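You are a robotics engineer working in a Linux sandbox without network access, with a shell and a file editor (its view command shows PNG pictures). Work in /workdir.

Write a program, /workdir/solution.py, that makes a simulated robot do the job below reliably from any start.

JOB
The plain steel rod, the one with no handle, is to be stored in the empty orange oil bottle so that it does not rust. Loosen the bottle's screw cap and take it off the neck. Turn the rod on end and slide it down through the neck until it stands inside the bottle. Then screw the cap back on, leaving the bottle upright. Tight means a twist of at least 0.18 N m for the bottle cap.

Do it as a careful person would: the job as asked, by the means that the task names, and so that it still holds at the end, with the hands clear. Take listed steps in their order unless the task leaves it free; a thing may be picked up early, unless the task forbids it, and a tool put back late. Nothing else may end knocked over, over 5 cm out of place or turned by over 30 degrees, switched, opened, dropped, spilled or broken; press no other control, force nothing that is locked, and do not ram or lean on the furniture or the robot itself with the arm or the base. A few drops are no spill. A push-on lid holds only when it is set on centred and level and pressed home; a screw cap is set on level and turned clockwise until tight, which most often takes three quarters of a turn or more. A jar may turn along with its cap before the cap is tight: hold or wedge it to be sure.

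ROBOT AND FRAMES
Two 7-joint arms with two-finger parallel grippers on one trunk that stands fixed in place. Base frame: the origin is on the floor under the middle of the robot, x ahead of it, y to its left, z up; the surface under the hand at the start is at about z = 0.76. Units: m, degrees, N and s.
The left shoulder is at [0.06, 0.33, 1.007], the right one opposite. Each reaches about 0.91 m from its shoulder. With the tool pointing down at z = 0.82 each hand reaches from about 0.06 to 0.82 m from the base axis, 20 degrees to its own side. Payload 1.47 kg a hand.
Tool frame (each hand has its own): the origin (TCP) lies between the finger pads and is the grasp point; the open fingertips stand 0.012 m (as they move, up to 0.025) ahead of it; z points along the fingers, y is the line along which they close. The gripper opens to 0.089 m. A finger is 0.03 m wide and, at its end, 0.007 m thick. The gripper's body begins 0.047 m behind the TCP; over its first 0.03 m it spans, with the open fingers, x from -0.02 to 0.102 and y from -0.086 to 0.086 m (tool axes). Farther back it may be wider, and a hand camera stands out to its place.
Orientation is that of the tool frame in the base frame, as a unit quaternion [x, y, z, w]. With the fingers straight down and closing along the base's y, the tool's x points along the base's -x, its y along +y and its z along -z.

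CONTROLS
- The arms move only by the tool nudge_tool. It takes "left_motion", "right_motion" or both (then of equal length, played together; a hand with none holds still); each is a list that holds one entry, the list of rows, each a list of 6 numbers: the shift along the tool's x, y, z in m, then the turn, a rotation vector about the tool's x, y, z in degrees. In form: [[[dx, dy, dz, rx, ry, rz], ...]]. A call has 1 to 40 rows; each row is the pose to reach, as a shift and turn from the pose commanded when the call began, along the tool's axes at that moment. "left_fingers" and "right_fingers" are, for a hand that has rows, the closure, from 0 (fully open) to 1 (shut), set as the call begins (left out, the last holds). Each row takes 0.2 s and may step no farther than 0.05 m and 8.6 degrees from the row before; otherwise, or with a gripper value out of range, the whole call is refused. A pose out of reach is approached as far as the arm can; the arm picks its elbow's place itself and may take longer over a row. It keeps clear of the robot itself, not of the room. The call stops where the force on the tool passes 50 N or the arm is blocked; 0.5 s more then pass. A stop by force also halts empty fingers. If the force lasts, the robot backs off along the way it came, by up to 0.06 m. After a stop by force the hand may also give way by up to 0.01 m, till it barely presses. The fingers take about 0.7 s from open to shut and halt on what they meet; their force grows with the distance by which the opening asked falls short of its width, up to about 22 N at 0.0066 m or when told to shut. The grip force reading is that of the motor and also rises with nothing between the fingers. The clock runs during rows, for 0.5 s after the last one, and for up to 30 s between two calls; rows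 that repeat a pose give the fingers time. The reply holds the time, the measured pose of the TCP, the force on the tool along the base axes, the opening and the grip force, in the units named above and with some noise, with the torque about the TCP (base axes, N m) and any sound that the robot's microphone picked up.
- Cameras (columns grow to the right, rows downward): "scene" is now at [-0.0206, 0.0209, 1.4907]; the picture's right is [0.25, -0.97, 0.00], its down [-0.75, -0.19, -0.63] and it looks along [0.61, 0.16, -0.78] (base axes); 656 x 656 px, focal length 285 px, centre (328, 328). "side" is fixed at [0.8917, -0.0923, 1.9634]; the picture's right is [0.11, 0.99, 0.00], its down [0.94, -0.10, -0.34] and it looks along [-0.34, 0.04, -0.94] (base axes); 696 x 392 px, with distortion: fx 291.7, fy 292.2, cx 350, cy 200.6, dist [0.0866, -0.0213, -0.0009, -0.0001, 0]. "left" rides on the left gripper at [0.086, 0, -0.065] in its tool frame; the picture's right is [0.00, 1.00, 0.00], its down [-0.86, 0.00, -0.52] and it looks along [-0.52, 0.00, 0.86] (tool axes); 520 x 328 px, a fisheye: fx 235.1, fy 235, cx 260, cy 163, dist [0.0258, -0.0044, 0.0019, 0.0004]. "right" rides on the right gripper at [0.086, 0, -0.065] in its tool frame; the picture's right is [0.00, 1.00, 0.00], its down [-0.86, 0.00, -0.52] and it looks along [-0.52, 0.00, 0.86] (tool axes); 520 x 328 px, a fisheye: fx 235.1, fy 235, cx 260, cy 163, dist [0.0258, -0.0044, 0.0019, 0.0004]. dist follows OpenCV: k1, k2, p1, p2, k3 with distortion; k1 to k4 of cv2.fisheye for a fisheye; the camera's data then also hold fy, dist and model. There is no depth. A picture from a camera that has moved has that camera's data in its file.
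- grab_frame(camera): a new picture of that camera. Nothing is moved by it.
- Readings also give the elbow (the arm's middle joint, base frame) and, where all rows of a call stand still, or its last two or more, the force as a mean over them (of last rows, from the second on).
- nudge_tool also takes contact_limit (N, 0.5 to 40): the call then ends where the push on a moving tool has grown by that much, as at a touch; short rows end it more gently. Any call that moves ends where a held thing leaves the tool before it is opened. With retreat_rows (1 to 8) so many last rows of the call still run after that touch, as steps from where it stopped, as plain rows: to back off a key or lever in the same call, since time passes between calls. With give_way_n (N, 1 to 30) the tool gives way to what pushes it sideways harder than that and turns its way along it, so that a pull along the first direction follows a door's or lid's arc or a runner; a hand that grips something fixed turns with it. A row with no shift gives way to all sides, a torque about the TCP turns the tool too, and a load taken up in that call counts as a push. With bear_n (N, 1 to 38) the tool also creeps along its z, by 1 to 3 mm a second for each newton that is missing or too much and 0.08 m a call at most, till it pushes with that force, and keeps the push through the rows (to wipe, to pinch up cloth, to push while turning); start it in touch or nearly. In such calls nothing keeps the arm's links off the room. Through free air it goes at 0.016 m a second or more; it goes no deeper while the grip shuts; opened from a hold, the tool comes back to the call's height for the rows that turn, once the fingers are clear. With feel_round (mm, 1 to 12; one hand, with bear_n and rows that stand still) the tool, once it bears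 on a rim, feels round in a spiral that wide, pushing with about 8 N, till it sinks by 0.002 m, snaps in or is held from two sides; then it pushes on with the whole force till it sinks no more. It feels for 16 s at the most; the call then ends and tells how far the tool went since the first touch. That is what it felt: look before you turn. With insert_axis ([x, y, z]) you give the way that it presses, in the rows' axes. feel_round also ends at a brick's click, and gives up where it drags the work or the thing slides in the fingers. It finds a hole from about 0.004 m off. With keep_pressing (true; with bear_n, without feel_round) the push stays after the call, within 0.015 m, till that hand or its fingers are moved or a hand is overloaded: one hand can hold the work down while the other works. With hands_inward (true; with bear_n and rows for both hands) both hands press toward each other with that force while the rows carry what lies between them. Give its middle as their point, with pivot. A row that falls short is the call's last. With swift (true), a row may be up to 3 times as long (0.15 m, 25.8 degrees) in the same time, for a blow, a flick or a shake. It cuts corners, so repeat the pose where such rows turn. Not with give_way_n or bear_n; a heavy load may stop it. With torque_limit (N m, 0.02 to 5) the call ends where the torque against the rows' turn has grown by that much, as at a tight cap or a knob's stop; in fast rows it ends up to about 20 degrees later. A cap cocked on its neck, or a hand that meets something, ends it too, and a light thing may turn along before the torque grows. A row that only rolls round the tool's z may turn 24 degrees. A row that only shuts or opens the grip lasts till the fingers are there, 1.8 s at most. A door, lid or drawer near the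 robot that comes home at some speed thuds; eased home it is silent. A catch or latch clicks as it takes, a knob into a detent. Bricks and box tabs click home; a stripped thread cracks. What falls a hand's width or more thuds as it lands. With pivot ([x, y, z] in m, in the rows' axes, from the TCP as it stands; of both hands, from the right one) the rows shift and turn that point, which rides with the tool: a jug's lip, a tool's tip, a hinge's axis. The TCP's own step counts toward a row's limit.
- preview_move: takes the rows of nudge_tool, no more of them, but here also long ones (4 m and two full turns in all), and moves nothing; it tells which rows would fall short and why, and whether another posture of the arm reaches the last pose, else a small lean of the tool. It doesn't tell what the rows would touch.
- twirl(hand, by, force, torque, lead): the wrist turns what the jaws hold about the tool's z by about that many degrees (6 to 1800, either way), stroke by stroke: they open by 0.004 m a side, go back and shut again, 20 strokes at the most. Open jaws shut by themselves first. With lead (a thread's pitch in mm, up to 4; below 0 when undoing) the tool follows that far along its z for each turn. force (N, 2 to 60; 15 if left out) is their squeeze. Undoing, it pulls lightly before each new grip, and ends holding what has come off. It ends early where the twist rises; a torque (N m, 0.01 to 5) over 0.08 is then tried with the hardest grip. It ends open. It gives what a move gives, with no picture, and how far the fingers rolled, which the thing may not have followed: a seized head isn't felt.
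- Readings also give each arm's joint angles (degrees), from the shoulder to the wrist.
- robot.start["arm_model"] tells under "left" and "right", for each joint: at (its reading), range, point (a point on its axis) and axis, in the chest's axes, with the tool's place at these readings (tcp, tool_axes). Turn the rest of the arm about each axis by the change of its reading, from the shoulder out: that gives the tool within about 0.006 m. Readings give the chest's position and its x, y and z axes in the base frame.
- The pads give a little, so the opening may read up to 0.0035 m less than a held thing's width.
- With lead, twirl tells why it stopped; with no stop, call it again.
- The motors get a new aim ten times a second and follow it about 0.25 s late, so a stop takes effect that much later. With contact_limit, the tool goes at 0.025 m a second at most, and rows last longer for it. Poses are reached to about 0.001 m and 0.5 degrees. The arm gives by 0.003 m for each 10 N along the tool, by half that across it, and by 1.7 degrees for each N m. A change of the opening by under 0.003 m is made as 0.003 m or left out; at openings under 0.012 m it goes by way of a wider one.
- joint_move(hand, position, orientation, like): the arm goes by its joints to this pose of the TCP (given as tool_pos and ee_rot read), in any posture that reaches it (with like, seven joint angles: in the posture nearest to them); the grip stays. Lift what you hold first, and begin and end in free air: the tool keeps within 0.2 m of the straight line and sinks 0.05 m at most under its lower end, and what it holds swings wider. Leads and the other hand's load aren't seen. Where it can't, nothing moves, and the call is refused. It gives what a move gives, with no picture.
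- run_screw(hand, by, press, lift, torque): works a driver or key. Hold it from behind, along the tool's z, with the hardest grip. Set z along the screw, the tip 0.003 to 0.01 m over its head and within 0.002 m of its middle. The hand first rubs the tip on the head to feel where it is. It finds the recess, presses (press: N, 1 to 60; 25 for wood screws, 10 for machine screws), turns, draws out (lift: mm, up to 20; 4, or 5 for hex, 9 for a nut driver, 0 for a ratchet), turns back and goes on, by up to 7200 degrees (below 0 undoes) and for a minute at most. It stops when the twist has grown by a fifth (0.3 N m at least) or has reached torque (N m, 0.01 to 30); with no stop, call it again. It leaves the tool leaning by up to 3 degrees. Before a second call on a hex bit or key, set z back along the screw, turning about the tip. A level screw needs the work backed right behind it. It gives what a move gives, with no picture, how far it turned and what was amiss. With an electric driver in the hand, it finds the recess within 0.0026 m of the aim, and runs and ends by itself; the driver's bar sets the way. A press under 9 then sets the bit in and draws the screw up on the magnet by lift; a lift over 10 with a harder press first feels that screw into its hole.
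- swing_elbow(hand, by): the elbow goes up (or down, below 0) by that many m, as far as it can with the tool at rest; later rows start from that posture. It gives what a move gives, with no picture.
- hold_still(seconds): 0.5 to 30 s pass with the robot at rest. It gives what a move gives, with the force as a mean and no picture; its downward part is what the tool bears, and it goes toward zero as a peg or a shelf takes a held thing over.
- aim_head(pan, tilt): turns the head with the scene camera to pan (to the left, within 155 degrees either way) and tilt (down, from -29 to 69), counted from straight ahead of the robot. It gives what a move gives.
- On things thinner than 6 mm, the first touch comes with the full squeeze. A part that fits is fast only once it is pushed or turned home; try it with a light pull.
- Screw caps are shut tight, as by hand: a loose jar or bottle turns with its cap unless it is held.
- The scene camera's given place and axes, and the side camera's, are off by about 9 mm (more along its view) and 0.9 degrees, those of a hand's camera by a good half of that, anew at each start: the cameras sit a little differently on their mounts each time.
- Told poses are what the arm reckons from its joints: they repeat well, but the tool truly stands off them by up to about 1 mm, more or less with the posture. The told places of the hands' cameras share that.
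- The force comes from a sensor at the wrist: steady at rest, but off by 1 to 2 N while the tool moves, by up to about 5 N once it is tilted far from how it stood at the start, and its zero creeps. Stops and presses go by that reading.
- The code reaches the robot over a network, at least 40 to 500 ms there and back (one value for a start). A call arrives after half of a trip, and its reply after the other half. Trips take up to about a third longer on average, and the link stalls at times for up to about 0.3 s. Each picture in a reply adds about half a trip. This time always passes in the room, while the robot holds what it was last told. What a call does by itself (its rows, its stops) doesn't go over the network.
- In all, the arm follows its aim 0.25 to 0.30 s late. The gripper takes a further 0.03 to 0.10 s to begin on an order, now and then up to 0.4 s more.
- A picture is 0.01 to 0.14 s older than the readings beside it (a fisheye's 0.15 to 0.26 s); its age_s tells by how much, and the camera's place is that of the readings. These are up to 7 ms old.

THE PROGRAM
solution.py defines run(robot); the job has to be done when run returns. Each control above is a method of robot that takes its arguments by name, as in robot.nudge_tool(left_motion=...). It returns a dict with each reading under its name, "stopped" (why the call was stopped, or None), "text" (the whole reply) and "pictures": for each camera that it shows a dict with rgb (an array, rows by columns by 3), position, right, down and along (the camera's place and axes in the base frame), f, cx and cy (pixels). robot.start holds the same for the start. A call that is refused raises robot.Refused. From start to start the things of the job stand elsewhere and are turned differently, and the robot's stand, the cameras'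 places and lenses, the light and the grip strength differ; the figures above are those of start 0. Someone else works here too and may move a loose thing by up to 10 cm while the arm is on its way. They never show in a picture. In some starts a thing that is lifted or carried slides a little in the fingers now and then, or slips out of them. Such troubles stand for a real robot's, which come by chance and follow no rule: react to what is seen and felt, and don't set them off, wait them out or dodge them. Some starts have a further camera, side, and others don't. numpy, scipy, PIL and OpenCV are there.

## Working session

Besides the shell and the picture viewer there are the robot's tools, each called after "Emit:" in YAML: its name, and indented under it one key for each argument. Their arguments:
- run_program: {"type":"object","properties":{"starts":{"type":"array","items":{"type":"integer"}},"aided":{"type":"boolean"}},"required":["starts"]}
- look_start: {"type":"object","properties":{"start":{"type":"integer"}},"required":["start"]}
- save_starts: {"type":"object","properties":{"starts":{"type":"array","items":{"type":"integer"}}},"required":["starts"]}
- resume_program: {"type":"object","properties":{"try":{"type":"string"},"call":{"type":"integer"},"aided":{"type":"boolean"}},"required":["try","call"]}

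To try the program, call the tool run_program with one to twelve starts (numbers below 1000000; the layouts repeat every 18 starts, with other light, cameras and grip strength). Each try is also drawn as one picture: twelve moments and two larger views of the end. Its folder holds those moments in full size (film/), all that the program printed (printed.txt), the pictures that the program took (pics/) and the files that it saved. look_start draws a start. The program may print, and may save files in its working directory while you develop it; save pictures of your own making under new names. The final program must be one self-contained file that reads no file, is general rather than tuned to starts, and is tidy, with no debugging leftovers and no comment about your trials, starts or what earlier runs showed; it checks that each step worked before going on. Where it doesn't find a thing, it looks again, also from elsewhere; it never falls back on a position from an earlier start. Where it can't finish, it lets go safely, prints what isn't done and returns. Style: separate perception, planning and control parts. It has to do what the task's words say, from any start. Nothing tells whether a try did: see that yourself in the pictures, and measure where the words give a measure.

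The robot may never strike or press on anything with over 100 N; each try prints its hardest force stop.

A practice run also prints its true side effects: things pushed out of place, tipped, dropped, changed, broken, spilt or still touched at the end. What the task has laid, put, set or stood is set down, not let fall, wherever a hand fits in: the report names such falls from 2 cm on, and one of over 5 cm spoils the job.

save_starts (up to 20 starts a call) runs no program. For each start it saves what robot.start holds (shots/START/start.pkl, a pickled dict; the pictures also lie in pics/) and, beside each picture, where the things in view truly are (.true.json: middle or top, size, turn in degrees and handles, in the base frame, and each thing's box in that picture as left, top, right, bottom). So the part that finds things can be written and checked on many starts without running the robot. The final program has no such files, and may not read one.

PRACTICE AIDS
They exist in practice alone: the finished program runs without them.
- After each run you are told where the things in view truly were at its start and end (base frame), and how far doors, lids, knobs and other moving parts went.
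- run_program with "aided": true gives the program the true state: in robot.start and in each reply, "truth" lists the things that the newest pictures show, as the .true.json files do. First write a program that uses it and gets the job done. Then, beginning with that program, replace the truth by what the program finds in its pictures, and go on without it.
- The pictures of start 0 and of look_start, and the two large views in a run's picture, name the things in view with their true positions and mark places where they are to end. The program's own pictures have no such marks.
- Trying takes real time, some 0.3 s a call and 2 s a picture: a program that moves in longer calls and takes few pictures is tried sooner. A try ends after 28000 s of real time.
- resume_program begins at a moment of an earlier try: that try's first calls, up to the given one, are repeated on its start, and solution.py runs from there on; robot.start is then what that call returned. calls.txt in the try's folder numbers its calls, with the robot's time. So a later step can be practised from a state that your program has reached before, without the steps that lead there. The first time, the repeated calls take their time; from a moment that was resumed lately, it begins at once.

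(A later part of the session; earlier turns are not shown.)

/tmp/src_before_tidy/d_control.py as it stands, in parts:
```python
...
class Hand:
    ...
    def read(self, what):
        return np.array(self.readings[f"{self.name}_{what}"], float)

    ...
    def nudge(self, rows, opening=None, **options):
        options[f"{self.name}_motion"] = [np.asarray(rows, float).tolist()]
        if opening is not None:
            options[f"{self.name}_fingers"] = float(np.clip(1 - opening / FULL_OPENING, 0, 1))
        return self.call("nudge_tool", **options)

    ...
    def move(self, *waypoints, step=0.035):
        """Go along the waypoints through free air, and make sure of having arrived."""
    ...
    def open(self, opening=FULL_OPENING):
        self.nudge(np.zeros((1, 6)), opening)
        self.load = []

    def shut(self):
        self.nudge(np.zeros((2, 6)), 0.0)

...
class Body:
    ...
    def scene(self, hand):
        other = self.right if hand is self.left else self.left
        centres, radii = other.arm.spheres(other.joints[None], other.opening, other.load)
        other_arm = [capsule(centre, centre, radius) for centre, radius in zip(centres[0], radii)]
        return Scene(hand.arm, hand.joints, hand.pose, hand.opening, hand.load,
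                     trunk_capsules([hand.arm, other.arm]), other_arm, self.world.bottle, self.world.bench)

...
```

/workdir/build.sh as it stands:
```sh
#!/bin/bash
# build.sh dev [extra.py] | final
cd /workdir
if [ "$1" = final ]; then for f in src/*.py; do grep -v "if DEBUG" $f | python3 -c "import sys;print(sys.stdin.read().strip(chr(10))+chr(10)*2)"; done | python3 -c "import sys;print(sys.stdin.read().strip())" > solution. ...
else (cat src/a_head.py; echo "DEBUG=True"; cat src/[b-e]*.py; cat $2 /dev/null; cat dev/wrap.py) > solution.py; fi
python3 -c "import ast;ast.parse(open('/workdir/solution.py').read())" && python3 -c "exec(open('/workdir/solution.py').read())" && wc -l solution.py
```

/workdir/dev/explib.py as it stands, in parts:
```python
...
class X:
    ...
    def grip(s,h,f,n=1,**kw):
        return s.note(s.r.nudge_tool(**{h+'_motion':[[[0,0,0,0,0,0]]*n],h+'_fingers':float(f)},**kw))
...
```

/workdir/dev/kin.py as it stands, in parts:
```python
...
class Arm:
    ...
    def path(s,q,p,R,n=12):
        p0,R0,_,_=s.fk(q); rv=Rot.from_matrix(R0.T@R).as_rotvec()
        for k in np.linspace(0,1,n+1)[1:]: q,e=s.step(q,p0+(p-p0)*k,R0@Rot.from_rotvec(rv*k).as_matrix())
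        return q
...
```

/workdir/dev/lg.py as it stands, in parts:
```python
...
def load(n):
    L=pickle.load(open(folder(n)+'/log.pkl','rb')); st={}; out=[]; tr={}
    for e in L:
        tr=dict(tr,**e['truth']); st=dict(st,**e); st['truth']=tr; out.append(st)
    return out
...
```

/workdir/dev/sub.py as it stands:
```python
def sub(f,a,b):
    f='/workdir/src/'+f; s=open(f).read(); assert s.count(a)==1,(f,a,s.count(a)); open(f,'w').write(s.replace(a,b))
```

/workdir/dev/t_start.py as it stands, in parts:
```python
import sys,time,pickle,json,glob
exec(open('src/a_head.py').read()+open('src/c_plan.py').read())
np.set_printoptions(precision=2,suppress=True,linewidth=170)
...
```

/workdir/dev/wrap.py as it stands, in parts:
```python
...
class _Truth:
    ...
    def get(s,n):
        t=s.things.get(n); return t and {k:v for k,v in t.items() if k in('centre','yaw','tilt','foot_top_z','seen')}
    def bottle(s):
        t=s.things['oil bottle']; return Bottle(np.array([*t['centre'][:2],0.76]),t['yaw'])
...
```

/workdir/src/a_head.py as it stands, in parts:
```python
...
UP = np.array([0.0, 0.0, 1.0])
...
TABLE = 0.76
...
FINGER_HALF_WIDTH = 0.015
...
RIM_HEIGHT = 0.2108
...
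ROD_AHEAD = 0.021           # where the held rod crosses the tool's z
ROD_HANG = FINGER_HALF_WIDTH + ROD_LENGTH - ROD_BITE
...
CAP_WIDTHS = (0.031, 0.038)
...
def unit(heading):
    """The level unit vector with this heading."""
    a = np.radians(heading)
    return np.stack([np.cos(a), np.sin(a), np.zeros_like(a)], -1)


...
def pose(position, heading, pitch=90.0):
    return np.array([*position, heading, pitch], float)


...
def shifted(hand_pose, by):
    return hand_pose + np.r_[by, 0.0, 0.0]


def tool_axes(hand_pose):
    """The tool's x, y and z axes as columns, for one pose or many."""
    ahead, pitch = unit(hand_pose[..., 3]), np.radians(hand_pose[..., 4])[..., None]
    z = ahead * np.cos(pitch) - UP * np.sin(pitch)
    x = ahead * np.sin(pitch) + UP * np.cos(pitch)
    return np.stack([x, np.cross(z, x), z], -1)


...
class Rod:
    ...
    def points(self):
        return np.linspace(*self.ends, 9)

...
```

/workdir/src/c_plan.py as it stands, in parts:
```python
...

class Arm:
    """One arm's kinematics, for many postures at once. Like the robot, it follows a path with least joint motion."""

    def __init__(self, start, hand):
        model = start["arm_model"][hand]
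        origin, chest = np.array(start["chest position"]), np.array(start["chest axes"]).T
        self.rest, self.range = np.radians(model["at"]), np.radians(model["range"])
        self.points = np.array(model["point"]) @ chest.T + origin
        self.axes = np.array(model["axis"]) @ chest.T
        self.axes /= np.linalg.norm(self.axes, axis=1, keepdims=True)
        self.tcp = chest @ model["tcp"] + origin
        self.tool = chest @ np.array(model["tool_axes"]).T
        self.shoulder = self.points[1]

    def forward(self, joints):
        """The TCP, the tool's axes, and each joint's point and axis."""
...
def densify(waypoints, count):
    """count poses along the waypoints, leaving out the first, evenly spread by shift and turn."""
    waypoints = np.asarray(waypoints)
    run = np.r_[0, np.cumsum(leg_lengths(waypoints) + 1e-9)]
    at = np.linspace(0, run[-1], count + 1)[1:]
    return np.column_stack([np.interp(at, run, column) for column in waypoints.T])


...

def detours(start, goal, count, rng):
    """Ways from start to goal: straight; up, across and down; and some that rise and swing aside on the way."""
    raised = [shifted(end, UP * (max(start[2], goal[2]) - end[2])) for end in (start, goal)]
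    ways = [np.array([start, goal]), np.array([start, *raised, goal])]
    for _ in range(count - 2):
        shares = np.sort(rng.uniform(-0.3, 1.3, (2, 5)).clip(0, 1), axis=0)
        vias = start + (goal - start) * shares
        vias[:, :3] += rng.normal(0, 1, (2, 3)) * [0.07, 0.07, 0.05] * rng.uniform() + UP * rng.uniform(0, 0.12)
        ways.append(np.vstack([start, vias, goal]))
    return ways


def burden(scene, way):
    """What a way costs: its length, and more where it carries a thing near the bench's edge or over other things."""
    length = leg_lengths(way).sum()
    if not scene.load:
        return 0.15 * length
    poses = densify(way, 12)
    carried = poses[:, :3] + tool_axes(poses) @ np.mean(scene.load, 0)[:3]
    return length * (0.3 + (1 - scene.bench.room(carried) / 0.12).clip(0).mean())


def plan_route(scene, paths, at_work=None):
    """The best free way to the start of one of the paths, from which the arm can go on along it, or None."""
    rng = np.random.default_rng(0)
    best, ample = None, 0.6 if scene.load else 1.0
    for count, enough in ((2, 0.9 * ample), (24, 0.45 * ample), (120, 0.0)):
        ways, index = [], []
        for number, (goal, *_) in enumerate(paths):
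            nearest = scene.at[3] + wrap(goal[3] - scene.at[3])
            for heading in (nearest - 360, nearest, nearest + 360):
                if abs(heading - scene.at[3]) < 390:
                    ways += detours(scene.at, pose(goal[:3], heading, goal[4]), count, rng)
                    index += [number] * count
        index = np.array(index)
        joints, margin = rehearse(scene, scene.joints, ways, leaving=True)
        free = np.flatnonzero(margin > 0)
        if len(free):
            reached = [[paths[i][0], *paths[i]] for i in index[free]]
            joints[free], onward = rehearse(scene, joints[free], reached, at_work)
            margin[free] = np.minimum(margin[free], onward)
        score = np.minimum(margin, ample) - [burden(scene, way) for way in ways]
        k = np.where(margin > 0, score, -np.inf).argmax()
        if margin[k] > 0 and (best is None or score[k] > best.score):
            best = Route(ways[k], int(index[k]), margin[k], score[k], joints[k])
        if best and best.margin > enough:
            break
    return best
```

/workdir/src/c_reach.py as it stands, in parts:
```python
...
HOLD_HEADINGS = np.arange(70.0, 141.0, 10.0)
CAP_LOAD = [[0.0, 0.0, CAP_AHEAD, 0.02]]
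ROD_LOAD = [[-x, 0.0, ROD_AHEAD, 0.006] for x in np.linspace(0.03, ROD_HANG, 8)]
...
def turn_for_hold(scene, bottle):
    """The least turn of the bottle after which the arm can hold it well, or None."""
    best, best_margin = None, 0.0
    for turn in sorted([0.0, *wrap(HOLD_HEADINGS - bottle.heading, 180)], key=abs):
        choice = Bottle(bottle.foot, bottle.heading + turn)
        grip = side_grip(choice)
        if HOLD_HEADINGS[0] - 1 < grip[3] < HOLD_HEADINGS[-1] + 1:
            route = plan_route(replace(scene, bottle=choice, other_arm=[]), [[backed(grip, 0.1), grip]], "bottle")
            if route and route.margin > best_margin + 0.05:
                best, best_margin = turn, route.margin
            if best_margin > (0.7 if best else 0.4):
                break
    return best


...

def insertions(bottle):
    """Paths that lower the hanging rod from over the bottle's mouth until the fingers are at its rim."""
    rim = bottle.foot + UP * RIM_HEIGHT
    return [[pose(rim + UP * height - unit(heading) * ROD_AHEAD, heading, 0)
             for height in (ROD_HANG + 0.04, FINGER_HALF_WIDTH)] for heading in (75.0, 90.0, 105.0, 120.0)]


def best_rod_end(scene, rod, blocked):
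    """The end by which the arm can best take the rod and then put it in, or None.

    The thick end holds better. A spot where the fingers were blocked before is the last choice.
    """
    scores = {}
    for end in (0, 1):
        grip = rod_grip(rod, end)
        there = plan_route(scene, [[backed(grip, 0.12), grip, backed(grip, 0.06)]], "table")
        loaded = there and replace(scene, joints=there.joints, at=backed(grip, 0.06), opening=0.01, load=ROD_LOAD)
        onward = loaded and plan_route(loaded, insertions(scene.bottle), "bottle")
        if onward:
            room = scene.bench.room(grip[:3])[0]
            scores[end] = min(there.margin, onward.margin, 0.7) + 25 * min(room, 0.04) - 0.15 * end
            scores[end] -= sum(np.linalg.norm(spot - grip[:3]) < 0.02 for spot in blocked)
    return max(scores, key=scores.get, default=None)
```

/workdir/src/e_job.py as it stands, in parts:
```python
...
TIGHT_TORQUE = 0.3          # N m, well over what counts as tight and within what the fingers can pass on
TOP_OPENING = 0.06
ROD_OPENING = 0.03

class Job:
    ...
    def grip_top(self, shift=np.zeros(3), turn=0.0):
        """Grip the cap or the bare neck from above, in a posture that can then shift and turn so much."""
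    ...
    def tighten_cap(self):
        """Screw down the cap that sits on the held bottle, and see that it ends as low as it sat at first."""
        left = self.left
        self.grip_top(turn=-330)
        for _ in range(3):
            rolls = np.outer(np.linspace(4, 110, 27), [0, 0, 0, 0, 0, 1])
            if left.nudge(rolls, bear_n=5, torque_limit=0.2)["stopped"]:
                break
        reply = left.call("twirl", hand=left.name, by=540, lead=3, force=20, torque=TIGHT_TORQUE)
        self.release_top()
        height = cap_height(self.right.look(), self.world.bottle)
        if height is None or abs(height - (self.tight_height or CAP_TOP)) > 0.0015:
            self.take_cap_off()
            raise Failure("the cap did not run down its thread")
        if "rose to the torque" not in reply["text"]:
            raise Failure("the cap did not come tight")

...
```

```bash
cd /workdir && python3 - <<'E'
import sys; sys.path.insert(0,'dev')
from sub import sub
sub('e_job.py','''        self.grip_top(turn=-330)
        for _ in range(3):
            rolls = np.outer(np.linspace(4, 110, 27), [0, 0, 0, 0, 0, 1])
            if left.nudge(rolls, bear_n=5, torque_limit=0.2)["stopped"]:
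                break
''','''        self.grip_top(turn=-STROKE)
        start, rolls = left.pose, np.outer(np.linspace(4, STROKE, 27), [0, 0, 0, 0, 0, 1])
        for _ in range(3):
            if left.nudge(rolls, bear_n=5, torque_limit=0.2)["stopped"]:
                break
            left.open(CAP_WIDTHS[1] + 0.008)
            left.move(start)
            left.shut()
''')
sub('e_job.py','''TOP_OPENING = 0.06
''','''STROKE = 110.0              # degrees by which the cap is turned in one grip
TOP_OPENING = 0.06
''')
sub('c_reach.py',"HOLD_HEADINGS[0] - 1 < grip[3] < HOLD_HEADINGS[-1] + 1","HOLD_HEADINGS[0] - 4 < grip[3] < HOLD_HEADINGS[-1] + 4")
sub('c_plan.py','''    rng = np.random.default_rng(0)
''','')
sub('c_plan.py','count, rng)\n                    index','count)\n                    index')
sub('c_plan.py','def detours(start, goal, count, rng):','def detours(start, goal, count):')
sub('c_plan.py','np.sort(rng.uniform','np.sort(RANDOM.uniform')
sub('c_plan.py','''        vias[:, :3] += rng.normal(0, 1, (2, 3)) * [0.07, 0.07, 0.05] * rng.uniform() + UP * rng.uniform(0, 0.12)
''','''        vias[:, :3] += RANDOM.normal(0, [0.07, 0.07, 0.05], (2, 3)) * RANDOM.uniform() + UP * RANDOM.uniform(0, 0.12)
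''')
sub('c_plan.py','''class Arm:
''','''RANDOM = np.random.default_rng(0)


class Arm:
''')
E
./build.sh dev; grep -n "rng" src/*.py; grep -h -A8 "tighten_cap" runs/02[01]_*/log.txt | grep -c nudge; for r in runs/021_*; do echo $r; grep "margin 0.[0-2]" $r/log.txt | cut -c1-60; done; grep -B3 FAIL runs/021_start133/log.txt | cut -c1-250
```

```text
1820 solution.py
src/c_plan.py:6:RANDOM = np.random.default_rng(0)
39
runs/021_start108
runs/021_start110
runs/021_start111
runs/021_start112
[938]      #408 plan_route: margin 0.17 len 0.95 [[0.35, -0.
runs/021_start115
runs/021_start133
[236]      feel right True short by [-0.4 -0.2  3.6] [-0.3 -0.6  0. ]
[238]      shut right 0.0101 27.3
[239]    reply nudge_tool ['stopped in row 7 (right hand): the held thing left the tool; the commanded pose is now the measured ']
[239] FAIL in take_rod what the right hand held has slipped out | cap {'centre': [0.38, 0.043, 0.77], 'yaw': 105.0, 'tilt': 0, 'foot_top_z': [0.76, 0.78], 'seen': 239.4} rod {'centre': [0.302, 0.005, 0.765], 'yaw': -91.0, 'tilt': 90, 'foot_top_z': [0
--
[300]      feel right True short by [-0.2  0.6  3.9] [ 0.  -0.1  0.6]
[302]      shut right 0.0101 27.0
[305]    reply nudge_tool ['stopped in row 11 (right hand): the held thing left the tool; the commanded pose is now the measured']
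[305] FAIL in take_rod what the right hand held has slipped out | cap {'centre': [0.38, 0.043, 0.77], 'yaw': 105.0, 'tilt': 0, 'foot_top_z': [0.76, 0.78], 'seen': 304.8} rod {'centre': [0.304, 0.007, 0.765], 'yaw': -91.0, 'tilt': 90, 'foot_top_z': [0
```

Emit:
run_program:
  starts: [112,130,113,114,116,117]
  aided: true

```text
start 112: the program ran to its end; ended at 468 s after 192 calls; force stops 0; side effects: none; picture: runs/022_start112/film.png
truly, at the start (base frame, m): oil bottle middle [0.349, -0.047, 0.865], turned -39.0 degrees; steel rod middle [0.415, -0.272, 0.765], turned 1.0 degrees; tool stand middle [0.956, -0.199, 0.786], turned 90.0 degrees; bottle cap middle [0.349, -0.047, 0.964], turned -39.0 degrees; green battery middle [0.58, -0.048, 0.775], turned 95.0 degrees
truly, at the end (base frame, m): oil bottle middle [0.349, -0.046, 0.865], turned -39.0 degrees; steel rod middle [0.343, -0.035, 0.85], turned -51.0 degrees; tool stand middle [0.956, -0.199, 0.786], turned 90.0 degrees; insulating tape middle [0.555, 0.42, 0.769], turned 90.0 degrees; spirit pad tin middle [0.562, 0.335, 0.769], turned 90.0 degrees; bottle cap middle [0.349, -0.046, 0.964], turned -103.0 degrees; tape roll middle [0.66, 0.285, 0.783], turned 90.0 degrees; red meter lead middle [0.67, -0.335, 0.773]; black meter lead middle [0.649, -0.266, 0.773]
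truly, parts that move: carton flap turns from 0 (shut) to 150 (open) degrees: -0 at the start, -0 to -0 on the way, -0 at the end
The rod is in the bottle, and the cap is tight.

start 130: the program ran to its end; ended at 794 s after 303 calls; force stops 0; side effects: none; picture: runs/022_start130/film.png
truly, at the start (base frame, m): oil bottle middle [0.349, -0.047, 0.865], turned -39.0 degrees; steel rod middle [0.415, -0.272, 0.765], turned 1.0 degrees; tool stand middle [0.956, -0.199, 0.786], turned 90.0 degrees; bottle cap middle [0.349, -0.047, 0.964], turned -39.0 degrees; green battery middle [0.58, -0.049, 0.775], turned 95.0 degrees; glass fuse middle [0.6, 0.138, 0.763], turned 175.0 degrees; yellow screwdriver middle [0.65, 0.026, 0.767], turned 102.0 degrees
truly, at the end (base frame, m): oil bottle middle [0.349, -0.047, 0.865], turned -39.0 degrees; steel rod middle [-0.174, -0.142, 0.05], turned 164.0 degrees; tool stand middle [0.956, -0.199, 0.786], turned 90.0 degrees; insulating tape middle [0.555, 0.42, 0.769], turned 90.0 degrees; spirit pad tin middle [0.562, 0.335, 0.769], turned 90.0 degrees; bottle cap middle [0.38, 0.133, 0.77], turned -164.0 degrees; tape roll middle [0.66, 0.285, 0.783], turned 90.0 degrees; red meter lead middle [0.67, -0.335, 0.773]; black meter lead middle [0.649, -0.266, 0.773]
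truly, parts that move: carton flap turns from 0 (shut) to 150 (open) degrees: -0 at the start, -0 to -0 on the way, -0 at the end; meter power key slides from 0 (shut) to 2 (open) mm: -0 at the start, -0 to -0 on the way, -0 at the end
While trying to put the rod in: what the right hand held has slipped out.
While trying to put the rod in: it lies where the hand can't get at it.
While trying to put the rod in: the rod is not seen on the bench.
While trying to put the rod in: the rod is not seen on the bench.
Not done: put the rod in; screw the cap back on; put the bottle back as it stood; clear the hands

start 113: the program ran to its end; ended at 949 s after 386 calls; force stops 0; side effects: bottle orange was pushed out of place; picture: runs/022_start113/film.png
truly, at the start (base frame, m): oil bottle middle [0.441, 0.265, 0.865], turned -96.0 degrees; steel rod middle [0.344, -0.287, 0.765], turned -149.0 degrees; tool stand middle [0.956, -0.249, 0.786], turned 90.0 degrees; bottle cap middle [0.441, 0.265, 0.964], turned -96.0 degrees; green battery middle [0.58, -0.099, 0.775], turned 95.0 degrees
truly, at the end (base frame, m): oil bottle middle [0.369, 0.397, 0.865], turned -84.0 degrees; steel rod middle [0.499, 0.267, 0.765], turned 51.0 degrees; bottle orange top [0.369, 0.397, 0.764], turned -84.0 degrees; tool stand middle [0.956, -0.249, 0.786], turned 90.0 degrees; bottle cap middle [0.374, 0.477, 0.77], turned -92.0 degrees; black meter lead middle [0.649, -0.316, 0.773]; red meter lead middle [0.67, -0.385, 0.773]; iron mains switch middle [0.705, 0.652, 0.794], turned to -12.0 degrees (shut -12.0, open 12.0)
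truly, parts that move: iron mains switch turns from -12 (shut) to 12 (open) degrees: -12 at the start, -12 to -12 on the way, -12 at the end; carton flap turns from 0 (shut) to 150 (open) degrees: -0 at the start, -0 to -0 on the way, -0 at the end
While trying to put the rod in: what the right hand held has slipped out.
While trying to put the rod in: what the right hand held has slipped out.
While trying to put the rod in: what the right hand held has slipped out.
While trying to put the rod in: the rod lay where it could not be taken.
While trying to put the rod in: it lies where the hand can't get at it.
While trying to put the rod in: the right hand has no free way.
While trying to put the rod in: it lies where the hand can't get at it.
While trying to put the rod in: the right hand has no free way.
While trying to put the rod in: the right hand has no free way.
While trying to put the rod in: the right hand has no free way.
Not done: put the rod in; screw the cap back on; put the bottle back as it stood; clear the hands

start 114: the program ran to its end; ended at 882 s after 395 calls; force stops 0; side effects: none; picture: runs/022_start114/film.png
truly, at the start (base frame, m): oil bottle middle [0.473, -0.034, 0.865], turned -1.0 degrees; steel rod middle [0.388, -0.257, 0.765], turned 107.0 degrees; tool stand middle [1.006, -0.199, 0.786], turned 90.0 degrees; bottle cap middle [0.473, -0.034, 0.964], turned -1.0 degrees
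truly, at the end (base frame, m): oil bottle middle [0.474, -0.031, 0.865], turned -1.0 degrees; steel rod middle [0.476, -0.031, 0.85], turned -152.0 degrees; tool stand middle [1.006, -0.199, 0.786], turned 90.0 degrees; insulating tape middle [0.605, 0.42, 0.769], turned 90.0 degrees; spirit pad tin middle [0.612, 0.335, 0.769], turned 90.0 degrees; bottle cap middle [0.474, -0.031, 0.964], turned 37.0 degrees
truly, parts that move: meter power key slides from 0 (shut) to 2 (open) mm: -0 at the start, -0 to -0 on the way, -0 at the end; carton flap turns from 0 (shut) to 150 (open) degrees: -0 at the start, -0 to -0 on the way, -0 at the end
While trying to take the cap off: what the left hand held has slipped out.
While trying to put the rod in: what the right hand held has slipped out.
While trying to put the rod in: what the right hand held has slipped out.
While trying to put the rod in: what the right hand held has slipped out.
While trying to put the rod in: what the right hand held has slipped out.
The rod is in the bottle, and the cap is tight.

start 116: the program ran to its end; ended at 473 s after 217 calls; force stops 0; side effects: none; picture: runs/022_start116/film.png
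truly, at the start (base frame, m): oil bottle middle [0.285, -0.048, 0.865], turned -157.0 degrees; steel rod middle [0.4, -0.379, 0.765], turned -118.0 degrees; tool stand middle [0.907, -0.299, 0.786], turned 90.0 degrees; bottle cap middle [0.285, -0.048, 0.964], turned -157.0 degrees; glass fuse middle [0.55, 0.009, 0.763], turned 175.0 degrees; glass fuse middle [0.55, 0.039, 0.763], turned 175.0 degrees; green battery middle [0.53, -0.148, 0.775], turned 95.0 degrees; yellow screwdriver middle [0.6, -0.073, 0.767], turned 102.0 degrees
truly, at the end (base frame, m): oil bottle middle [0.284, -0.047, 0.865], turned -158.0 degrees; steel rod middle [0.294, -0.044, 0.85], turned -172.0 degrees; tool stand middle [0.907, -0.299, 0.786], turned 90.0 degrees; insulating tape middle [0.505, 0.32, 0.769], turned 90.0 degrees; black meter lead middle [0.599, -0.366, 0.773]; spirit pad tin middle [0.512, 0.235, 0.769], turned 90.0 degrees; red meter lead middle [0.62, -0.435, 0.773]; bottle cap middle [0.284, -0.047, 0.964], turned -43.0 degrees; fan rotor middle [0.646, 0.406, 0.777], turned 155.0 degrees; black meter plug middle [0.704, -0.404, 0.807], turned -72.0 degrees; red meter plug middle [0.712, -0.429, 0.807], turned -72.0 degrees; green battery middle [0.53, -0.148, 0.775], turned 95.0 degrees; iron mains switch middle [0.655, 0.602, 0.794], turned to -12.0 degrees (shut -12.0, open 12.0); tape roll middle [0.61, 0.185, 0.783], turned 90.0 degrees
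truly, parts that move: iron mains switch turns from -12 (shut) to 12 (open) degrees: -12 at the start, -12 to -12 on the way, -12 at the end; meter power key slides from 0 (shut) to 2 (open) mm: -0 at the start, -0 to -0 on the way, -0 at the end
The rod is in the bottle, and the cap is tight.

start 117: the program ran to its end; ended at 488 s after 192 calls; force stops 0; side effects: none; picture: runs/022_start117/film.png
truly, at the start (base frame, m): oil bottle middle [0.319, 0.222, 0.865], turned -73.0 degrees; steel rod middle [0.412, -0.057, 0.765], turned 68.0 degrees; bottle orange top [0.319, 0.222, 0.764], turned -73.0 degrees; tool stand middle [1.029, -0.232, 0.786], turned 56.0 degrees; bottle cap middle [0.319, 0.222, 0.964], turned -73.0 degrees; black meter lead middle [0.649, -0.316, 0.773]; spirit pad tin middle [0.562, 0.285, 0.769], turned 90.0 degrees; insulating tape middle [0.555, 0.37, 0.769], turned 90.0 degrees
truly, at the end (base frame, m): oil bottle middle [0.32, 0.222, 0.865], turned -73.0 degrees; steel rod middle [0.322, 0.222, 0.851], turned 149.0 degrees; tool stand middle [1.029, -0.232, 0.786], turned 56.0 degrees; bottle cap middle [0.32, 0.222, 0.964], turned 76.0 degrees; insulating tape middle [0.555, 0.37, 0.769], turned 90.0 degrees; spirit pad tin middle [0.562, 0.285, 0.769], turned 90.0 degrees; black meter lead middle [0.649, -0.316, 0.773]; red meter lead middle [0.67, -0.385, 0.773]; fan rotor middle [0.696, 0.456, 0.777], turned 155.0 degrees
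truly, parts that move: iron mains switch turns from -12 (shut) to 12 (open) degrees: -12 at the start, -12 to -12 on the way, -12 at the end; carton flap turns from 0 (shut) to 150 (open) degrees: -0 at the start, -0 to -0 on the way, -0 at the end
The rod is in the bottle, and the cap is tight.
```

```bash
cd /workdir && ls runs | tail -7; awk '/store_rod/{f=1} f' runs/022_start130/log.txt | cut -c1-330 | head -50
```

```text
021_start133
022_start112
022_start113
022_start114
022_start116
022_start117
022_start130
[194] #83 store_rod
[199]      #87 refind_bottle: at [ 0.349 -0.047] h141 err [ 0.3 -0.1] 0.4 | again 0.97 
[217]      #93 align: [-0.0011 -0.0017 -0.0017 -0.0051  0.0074 -0.0028] | align 1.00 
[217] #93 take_rod
[219] #94 approach_rod
[219] #94 reach_over_rod
[224]      #97 find_rod: at [[0.328, -0.275], [0.501, -0.27]] err along -0.1 across -0.6 turn 0.8 | score 1.00 ends 2.03 widths 9.1 10.4 
[224]      #97 best_rod_end: 0 | 
[231]      #100 find_rod: at [[0.328, -0.274], [0.501, -0.27]] err along -0.6 across 0.2 turn 0.3 | score 1.00 ends 1.77 widths 8.6 10.9 
[236]      #103 find_rod: at [[0.33, -0.274], [0.503, -0.27]] err along 1.7 across 0.2 turn 0.3 | score 1.00 ends 1.73 widths 7.9 11.6 
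[241]      feel right True short by [ 1.  -0.1  4.1] [0.1 0.7 0.1]
[244]      shut right 0.01 24.9
[247]      #107 plan_route: margin 0.71 len 0.88 [[0.33, -0.27, 0.85, -178.74, 90.0], [0.33, -0.27, 1.18, -178.74, 90.0], [0.36, -0.07, 1.18, -240.0, 0.0], [0.36, -0.07, 1.18, -240.0, 0.0]] | 
[253]    reply nudge_tool ['heard: thud', 'stopped in row 23 (right hand): the held thing left the tool; the commanded pose is now the measured']
[253] FAIL in store_rod what the right hand held has slipped out | cap {'centre': [0.38, 0.133, 0.77], 'yaw': -164.0, 'tilt': 0, 'foot_top_z': [0.76, 0.78], 'seen': 252.6} rod {'centre': [0.22, -0.255, 0.801], 'yaw': 169.0, 'tilt': 153, 'foot_top_z': [0.761, 0.842], 'seen': 252.6}
[253] #108 let_go
[272] #117 store_rod
[280]      #121 refind_bottle: at [ 0.348 -0.048] h141 err [-0.6 -1.3] -0.2 | again 0.96 
[289]      #126 align: [-0.002  -0.0009 -0.0024 -0.005   0.0111  0.002 ] | align 1.00 
[289] #126 take_rod
[291] #127 approach_rod
[291] #127 reach_over_rod
[296]      #130 find_rod: NONE | score 0.39 
[302]      #133 find_rod: at [[0.281, -0.282], [0.115, -0.231]] err along -6.4 across -2.9 turn -5.0 | score 1.00 ends 1.86 widths 12.6 13.3 
[302]      #133 best_rod_end: 0 | 
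[302]      #133 plan_route: margin 0.12 len 1.00 [[0.33, -0.12, 1.05, 149.87, 89.78], [0.42, -0.1, 1.15, 111.18, 89.96], [0.16, -0.05, 1.14, 14.17, 90.0], [0.22, -0.26, 0.9, -17.0, 90.0]] | 
[321]      #138 find_rod: NONE | score 0.26 
[337]      #142 find_rod: at [[0.154, -0.253], [0.323, -0.288]] err along -56.2 across 0.7 turn -178.5 | score 0.65 ends 0.86 widths 10.4 9.2 
[337]      #142 best_rod_end: 1 | 
[354]      #146 find_rod: NONE | score 0.40 
[368]      #150 find_rod: NONE | score 0.45 
[376]      #154 find_rod: at [[0.095, -0.23], [0.262, -0.277]] err along -0.6 across -3.5 turn 177.2 | score 0.99 ends 1.96 widths 13.0 12.0 
[376]      #154 best_rod_end: 1 | 
[376]      #154 plan_route: margin 0.21 len 0.83 [[0.24, -0.13, 1.05, 149.98, 89.83], [0.29, -0.17, 0.95, 116.04, 89.89], [0.17, -0.18, 0.93, 5.1, 90.0], [0.2, -0.26, 0.9, -15.75, 90.0]] | 
[390]    reply nudge_tool ['heard: thud, thud']
[392]      #159 find_rod: NONE | score 0.24 
[406]      #163 find_rod: NONE | score 0.32 
[415]      #166 find_rod: at [[0.16, -0.326], [0.16, -0.153]] err along -348.0 across 1.6 turn -73.8 | score 0.55 ends 0.60 widths 9.2 11.4 
[415]      #166 best_rod_end: NONE | 
[429] #169 make_room
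[437]      #173 refind_bottle: at [ 0.348 -0.048] h141 err [-0.7 -1.1] -0.3 | again 0.96 
[437]      #173 shift_aside: [0. 0. 0.] | 
[437] FAIL in make_room it lies where the hand can't get at it | cap {'centre': [0.38, 0.133, 0.77], 'yaw': -164.0, 'tilt': 0, 'foot_top_z': [0.76, 0.78], 'seen': 436.9} rod {'centre': [-0.174, -0.142, 0.05], 'yaw': 164.0, 'tilt': 134, 'foot_top_z': [0.041, 0.059], 'seen': 436.9}
[437] #173 let_go
[456] #181 store_rod
[464]      #185 refind_bottle: at [ 0.348 -0.048] h141 err [-0.6 -1.2] -0.1 | again 0.96 
[472]      #189 align: [-0.0018 -0.0013 -0.0023 -0.0053  0.0106  0.0011] | align 1.00 
[472] #189 take_rod
[474] #190 approach_rod
[474] #190 reach_over_rod
```

```bash
cd /workdir && awk '/store_rod/{f=1} f' runs/022_start113/log.txt | grep -v "refind_bottle\|feel left\|shut left\|approach_rod\|reach_over_rod\|release_top\|grip_top$\| align" | cut -c1-340 | sed 's/| cap {[^}]*}//' | head -80
```

```text
[215] #87 store_rod
[237] #96 take_rod
[245]      #100 find_rod: at [[0.421, -0.244], [0.273, -0.332]] err along -1.9 across 2.5 turn -0.2 | score 0.99 ends 1.82 widths 12.3 10.5 
[245]      #100 best_rod_end: 0 | 
[260]      #104 find_rod: at [[0.421, -0.243], [0.273, -0.332]] err along -2.3 across 2.3 turn -0.0 | score 1.00 ends 1.89 widths 11.1 8.4 
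[266]      #107 find_rod: at [[0.424, -0.243], [0.275, -0.33]] err along -4.6 across 2.1 turn -0.5 | score 0.82 ends 1.23 widths 12.0 8.6 
[271]      feel right True short by [-0.7 -0.1  4.3] [0.3 0.1 0.7]
[274]      shut right 0.0101 27.9
[277]      #111 plan_route: margin 0.71 len 0.77 [[0.42, -0.25, 0.85, 30.6, 89.92], [0.43, -0.01, 0.98, 72.53, 89.92], [0.44, 0.24, 1.24, 86.76, 4.99], [0.44, 0.24, 1.18, 90.0, 0.0]] | 
[288]    reply nudge_tool ['heard: thud', 'stopped in row 11 (right hand): the held thing left the tool; the commanded pose is now the measured']
[288] FAIL in store_rod what the right hand held has slipped out  rod {'centre': [0.426, 0.118, 0.767], 'yaw': -99.0, 'tilt': 45, 'foot_top_z': [0.759, 0.776], 'seen': 287.5}
[288] #113 let_go
[308] #122 store_rod
[326] #133 take_rod
[336]      #138 find_rod: at [[0.442, 0.204], [0.413, 0.034]] err along -1.3 across 1.4 turn -0.8 | score 0.99 ends 1.57 widths 11.7 10.6 
[336]      #138 best_rod_end: 1 | 
[358]      #142 find_rod: at [[0.413, 0.033], [0.441, 0.204]] err along -0.3 across 0.9 turn 179.8 | score 0.97 ends 1.62 widths 10.9 11.3 
[363]      #145 find_rod: at [[0.413, 0.036], [0.441, 0.206]] err along -3.0 across 0.2 turn 179.8 | score 0.89 ends 1.56 widths 10.3 10.7 
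[369]      feel right True short by [-0.3 -0.   3.4] [-0.2 -0.4  1. ]
[372]      shut right 0.007 27.9
[375]    reply nudge_tool ['stopped in row 11 (right hand): the held thing left the tool; the commanded pose is now the measured']
[375] FAIL in take_rod what the right hand held has slipped out  rod {'centre': [0.424, 0.107, 0.765], 'yaw': -100.0, 'tilt': 45, 'foot_top_z': [0.757, 0.773], 'seen': 374.6}
[375] #149 let_go
[399] #158 store_rod
[414] #167 take_rod
[424]      #172 find_rod: at [[0.44, 0.193], [0.411, 0.023]] err along -1.3 across 1.5 turn 0.2 | score 1.00 ends 1.81 widths 12.3 10.2 
[424]      #172 best_rod_end: 1 | 
[442]      #176 find_rod: at [[0.439, 0.192], [0.411, 0.021]] err along 0.5 across 0.8 turn 0.8 | score 0.99 ends 1.56 widths 12.5 9.7 
[449]      #180 find_rod: at [[0.438, 0.192], [0.41, 0.021]] err along 0.5 across 0.1 turn 0.5 | score 0.94 ends 1.48 widths 11.9 9.1 
[455]      feel right True short by [ 0.  -0.5  3.4] [ 0.5 -0.3  1. ]
[458]      shut right 0.007 28.2
[461]      #184 plan_route: margin 0.60 len 1.20 [[0.41, 0.03, 0.85, -99.33, 89.8], [0.45, 0.02, 0.91, -84.91, 81.27], [0.47, 0.09, 1.03, 64.68, 67.53], [0.44, 0.28, 1.18, 90.0, 0.0]] | 
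[479]    reply nudge_tool ['heard: thud', 'stopped in row 19 (right hand): the held thing left the tool; the commanded pose is now the measured']
[479] FAIL in store_rod what the right hand held has slipped out  rod {'centre': [0.499, 0.267, 0.765], 'yaw': 51.0, 'tilt': 45, 'foot_top_z': [0.757, 0.773], 'seen': 479.3}
[479] #187 let_go
[502] #197 store_rod
[517] #206 take_rod
[519]      #207 plan_route: NONE | 
[519]      #207 plan_route: NONE | 
[531]      #211 find_rod: at [[0.436, 0.186], [0.54, 0.324]] err along -16.0 across 1.1 turn 2.0 | score 0.56 ends 0.77 widths 7.0 9.8 
[531]      #211 best_rod_end: NONE | 
[541] #213 make_room
[546]      #216 shift_aside: [-0.08  0.08  0.  ] | 
[546] #216 move_bottle
[572] #230 let_go
[590] #238 store_rod
[603] #246 take_rod
[605]      #247 plan_route: NONE | 
[605]      #247 plan_route: NONE | 
[616]      #250 find_rod: at [[0.555, 0.333], [0.445, 0.199]] err along 0.2 across -1.5 turn 179.5 | score 0.89 ends 1.49 widths 14.6 11.1 
[616]      #250 best_rod_end: NONE | 
[627] #252 make_room
[632]      #255 shift_aside: [0. 0. 0.] | 
[632] FAIL in make_room it lies where the hand can't get at it  rod {'centre': [0.499, 0.267, 0.765], 'yaw': 51.0, 'tilt': 45, 'foot_top_z': [0.757, 0.773], 'seen': 632.4}
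[632] #255 let_go
[652] #264 store_rod
[664] #271 take_rod
[666]      #272 plan_route: NONE | 
[666]      #272 plan_route: NONE | 
[678]      #276 find_rod: at [[0.557, 0.334], [0.446, 0.201]] err along 1.5 across -1.8 turn 179.2 | score 0.86 ends 1.22 widths 14.4 11.4 
[678]      #276 best_rod_end: 1 | 
[678]      #276 plan_route: NONE | 
[678] #276 let_go
[694]    reply nudge_tool ['right hand out of reach, approached as far as the arm can: row 4 (row 4: the arm is stretched; short']
[694]      #282 plan_route: NONE | 
[694]      #282 plan_route: margin 0.29 len 0.91 [[0.5, 0.12, 1.09, 149.98, 90.08], [0.5, -0.09, 1.21, 60.0, 45.0], [0.38, -0.27, 1.21, 60.0, 45.0], [0.38, -0.42, 1.09, 60.0, 45.0]] | 
[712] #287 store_rod
[726] #296 take_rod
[728]      #297 plan_route: NONE | 
[728]      #297 plan_route: NONE | 
[741]      #301 find_rod: at [[0.556, 0.333], [0.446, 0.2]] err along 1.0 across -1.8 turn 179.5 | score 0.83 ends 1.52 widths 14.5 11.2 
[741]      #301 best_rod_end: NONE | 
[754] #303 make_room
[759]      #306 shift_aside: [0. 0. 0.] | 
[759] FAIL in make_room it lies where the hand can't get at it  rod {'centre': [0.499, 0.267, 0.765], 'yaw': 51.0, 'tilt': 45, 'foot_top_z': [0.757, 0.773], 'seen': 758.6}
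[759] #306 let_go
[778] #315 store_rod
[792] #324 take_rod
[794]      #325 plan_route: NONE | 
[794]      #325 plan_route: NONE | 
```

```bash
cd /workdir && cat > dev/t_carry.py <<'E'
import sys,re,glob,pickle
import numpy as np
from scipy.spatial.transform import Rotation
np.set_printoptions(precision=1,suppress=True,linewidth=200)
for f in sorted(glob.glob('/workdir/runs/0*/log.pkl')):
    d=f.split('/')[-2]
    if int(d[:3])<int(sys.argv[1]): continue
    L=pickle.load(open(f,'rb')); on=False; out=[]
    for i,e in enumerate(L):
        if 'right_width' not in e: continue
        held=0.004<e['right_width']<0.013 and e['right_grip_force']>8
        lost='left the tool' in str(e.get('stopped')) and on
        if held and not on: on=True; s='w%.0f'%(e['right_width']*1000); last=None
        if on and e['call']=='nudge_tool':
            ax=Rotation.from_quat(e['right_ee_rot']).as_matrix(); p=np.degrees(np.arctan2(-ax[2,2],ax[2,0]))
            r=e['truth'].get('steel rod')
            if lost: s+=' | LOST p%.0f h%.0f'%(p,100*(e['right_tool_pos'][2]-.76))
            elif held and r:
                c=1000*(np.array(r['centre'])-e['right_tool_pos'])@ax
                if last is None or np.abs(c-last).max()>2.5: s+=' | p%.0f (%.0f,%.0f)'%(p,c[0],c[2]); last=c
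        if on and (lost or not held): on=False; out.append(s)
    print(d[1:3]+'_'+d.split('start')[1],' ;; '.join(out))
E
python3 dev/t_carry.py 16
```

```text
16_4 w10 | p90 (-82,21) | LOST p90 h7 ;; w10 | p90 (-82,21) | LOST p90 h8
16_5 w10 | p90 (-82,20)
16_6 w10 | p90 (-82,20)
16_7 
17_6 
18_6 
19_10 w10 | p90 (-82,20)
19_7 w10 | p90 (-79,20) | p-0 (-83,22) | p90 (-80,20) ;; w10 | p90 (-80,20) | LOST p90 h7 ;; w10 | p90 (-81,20) | p38 (-81,24)
19_8 w10 | p90 (-82,21)
19_9 w10 | p90 (-84,20)
20_11 w8 | p90 (-82,20)
20_12 w10 | p90 (-82,20)
20_13 w10 | p90 (-82,21)
20_14 w10 | p90 (-82,21)
20_15 w7 | p90 (-81,21) | LOST p90 h6 ;; w8 | p90 (-80,20) | LOST p44 h26 ;; w10 | p90 (-84,20)
20_16 w10 | p90 (-81,20)
20_17 w10 | p90 (-80,20) | LOST p90 h7 ;; w7 | p90 (-82,20) | LOST p65 h21 ;; w10 | p90 (-82,21) | LOST p90 h8 ;; w10 | p90 (-81,21) | LOST p90 h7 ;; w10 | p90 (-81,20)
21_108 w10 | p90 (-81,20) | p0 (-80,22)
21_110 w10 | p90 (-77,21)
21_111 w10 | p90 (-80,22)
21_112 w10 | p90 (-80,21)
21_115 w10 | p90 (-83,20)
21_133 w10 | p90 (-81,20) | LOST p90 h6 ;; w10 | p90 (-82,20) | LOST p90 h9 ;; w10 | p90 (-82,20)
22_112 w10 | p90 (-81,20)
22_113 w10 | p90 (-84,21) | LOST p43 h37 ;; w7 | p90 (-81,21) | LOST p90 h9 ;; w7 | p90 (-82,20) | LOST p20 h37
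22_114 w10 | p90 (-81,20) | LOST p90 h6 ;; w10 | p90 (-81,21) | LOST p90 h31 ;; w10 | p90 (-81,21) | p42 (-82,23) | LOST p40 h42 ;; w8 | p90 (-80,20) | LOST p90 h9 ;; w7 | p90 (-81,21) | p90 (-82,25) | p54 (-80,28)
22_116 w10 | p90 (-82,20)
22_117 w8 | p90 (-79,21)
22_130 w10 | p90 (-81,21) | LOST p85 h42
```

```bash
cd /workdir && cp -r src /tmp/src_run22 && python3 - <<'E'
import sys; sys.path.insert(0,'dev')
from sub import sub
# ---- planning
sub('c_plan.py','''RANDOM = np.random.default_rng(0)
''','''RANDOM = np.random.default_rng(0)
CARRY_HEIGHT = 0.06         # of a load that is carried low, over the table
''')
sub('c_plan.py','''        self.shoulder = self.points[1]
''','''        self.shoulder = self.points[1]
        self.side = 1 if hand == "left" else -1
''')
s=open('src/c_plan.py').read()
a=s.index('def detours('); b=s.index('def burden(')
s=s[:a]+'''def swerve(start, goal):
    """A random way from start to goal that rises and swings aside, and makes its turns early or late."""
    shares = np.sort(RANDOM.uniform(-0.3, 1.3, (2, 5)).clip(0, 1), axis=0)
    vias = start + (goal - start) * shares
    vias[:, :3] += RANDOM.normal(0, [0.07, 0.07, 0.05], (2, 3)) * RANDOM.uniform() + UP * RANDOM.uniform(0, 0.12)
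    return np.vstack([start, vias, goal])


def any_ways(scene, goal, count):
    """Ways to the goal: straight; up, across and down; and count that swerve."""
    start = scene.at
    raised = [shifted(end, UP * (max(start[2], goal[2]) - end[2])) for end in (start, goal)]
    return [np.array([start, goal]), np.array([start, *raised, goal])] + [swerve(start, goal) for _ in range(count)]


def low_ways(scene, goal, count):
    """Ways that keep the load low, where a fall does no harm, and lift it only just short of the goal."""
    load, ways = np.array(scene.load)[:, :3], []
    for _ in range(count + 12):
        lifted = shifted(goal, -unit(goal[3] + RANDOM.uniform(-50, 50)) * RANDOM.uniform(0.1, 0.16))
        middles = [shifted(end, tool_axes(end) @ load.mean(0)) for end in (scene.at, lifted)]
        low = densify(swerve(*middles), 12)
        offsets = tool_axes(low) @ load.T
        low[:, :2] -= offsets[:, :2].mean(2)
        low[:, 2] = TABLE + CARRY_HEIGHT - offsets[:, 2].min(1)
        ways.append(np.vstack([scene.at, low, lifted, goal]))
    return ways


'''+s[b:]
open('src/c_plan.py','w').write(s)
sub('c_plan.py','def plan_route(scene, paths, at_work=None):','def plan_route(scene, paths, at_work=None, ways_to=any_ways):')
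sub('c_plan.py','((2, 0.9 * ample), (24, 0.45 * ample), (120, 0.0))','((0, 0.9 * ample), (22, 0.45 * ample), (118, 0.0))')
sub('c_plan.py','''                    ways += detours(scene.at, pose(goal[:3], heading, goal[4]), count)
                    index += [number] * count
''','''                    ways += ways_to(scene, pose(goal[:3], heading, goal[4]), count)
            index += [number] * (len(ways) - len(index))
''')
sub('c_reach.py','''def insertions(bottle):
    """Paths that lower the hanging rod from over the bottle's mouth until the fingers are at its rim."""
    rim = bottle.foot + UP * RIM_HEIGHT
    return [[pose(rim + UP * height - unit(heading) * ROD_AHEAD, heading, 0)
             for height in (ROD_HANG + 0.04, FINGER_HALF_WIDTH)] for heading in (75.0, 90.0, 105.0, 120.0)]
''','''def insertions(arm, bottle):
    """Paths that lower the hanging rod from over the bottle's mouth until the fingers are at its rim."""
    rim = bottle.foot + UP * RIM_HEIGHT
    return [[pose(rim + UP * height - unit(heading) * ROD_AHEAD, heading, 0)
             for height in (ROD_HANG + 0.04, FINGER_HALF_WIDTH)] for heading in -arm.side * INSERT_HEADINGS]
''')
sub('c_reach.py','''CAP_LOAD = [[''','''INSERT_HEADINGS = np.arange(75.0, 121.0, 15.0)
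CAP_LOAD = [[''')
sub('c_reach.py','plan_route(loaded, insertions(scene.bottle), "bottle")','plan_route(loaded, insertions(scene.arm, scene.bottle), "bottle", low_ways)')
E
cat dev/see.py | head -60
```

```text
import glob,sys
sys.path.insert(0,'/workdir/dev')
from lg import *
DEBUG=False
for f in sorted(glob.glob('/workdir/src/[ab]*.py')): exec(compile(open(f).read(),f,'exec'))
np.set_printoptions(precision=4,suppress=True,linewidth=200)
def t_bottle(e):
    t=e['truth']['oil bottle']; return Bottle(np.array([*t['centre'][:2],0.76]),t['yaw'])
import os,pickle
def mount_of(r,cam):
    if cam=='scene': return np.zeros(6)
    f='/workdir/v/mount_%s_%s.pkl'%(r,cam)
    if not os.path.exists(f): pickle.dump(calibrate([p for e,p in pics(r,["calib","calibrate_camera"],[cam])]),open(f,'wb'))
    return pickle.load(open(f,'rb'))
R12=['12_%d'%k for k in (2,4,5,6,7,8,9,10,11,12)]
def save(im,name='a'): cv2.imwrite('/workdir/v/%s.png'%name,np.clip(im,0,255).astype(np.uint8)[...,::-1] if im.ndim==3 else np.clip(im,0,255).astype(np.uint8))
def u8(im):
    im=np.clip(im,0,255).astype(np.uint8)
    return np.ascontiguousarray(im[...,::-1]) if im.ndim==3 else cv2.cvtColor(im,cv2.COLOR_GRAY2BGR)
import pickle,json
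@functools.lru_cache(100)
def shot(n):
    st=pickle.load(open('/workdir/shots/%d/start.pkl'%n,'rb')); tr={}
    for f in glob.glob('/workdir/shots/%d/pics/*.true.json'%n):
        j=json.load(open(f)); j=j if isinstance(j,list) else j.get('things',j)
        for t in j: tr[t['name']]=t
    return dict(st,truth=tr)
SHOTS=[0]+list(range(2,18))
def t_rod(e):
    t=e['truth']['steel rod']; c=np.array(t['centre']); u=unit(float(t['yaw']))*ROD_LENGTH/2; return Rod(np.array([c-u,c+u]))
```

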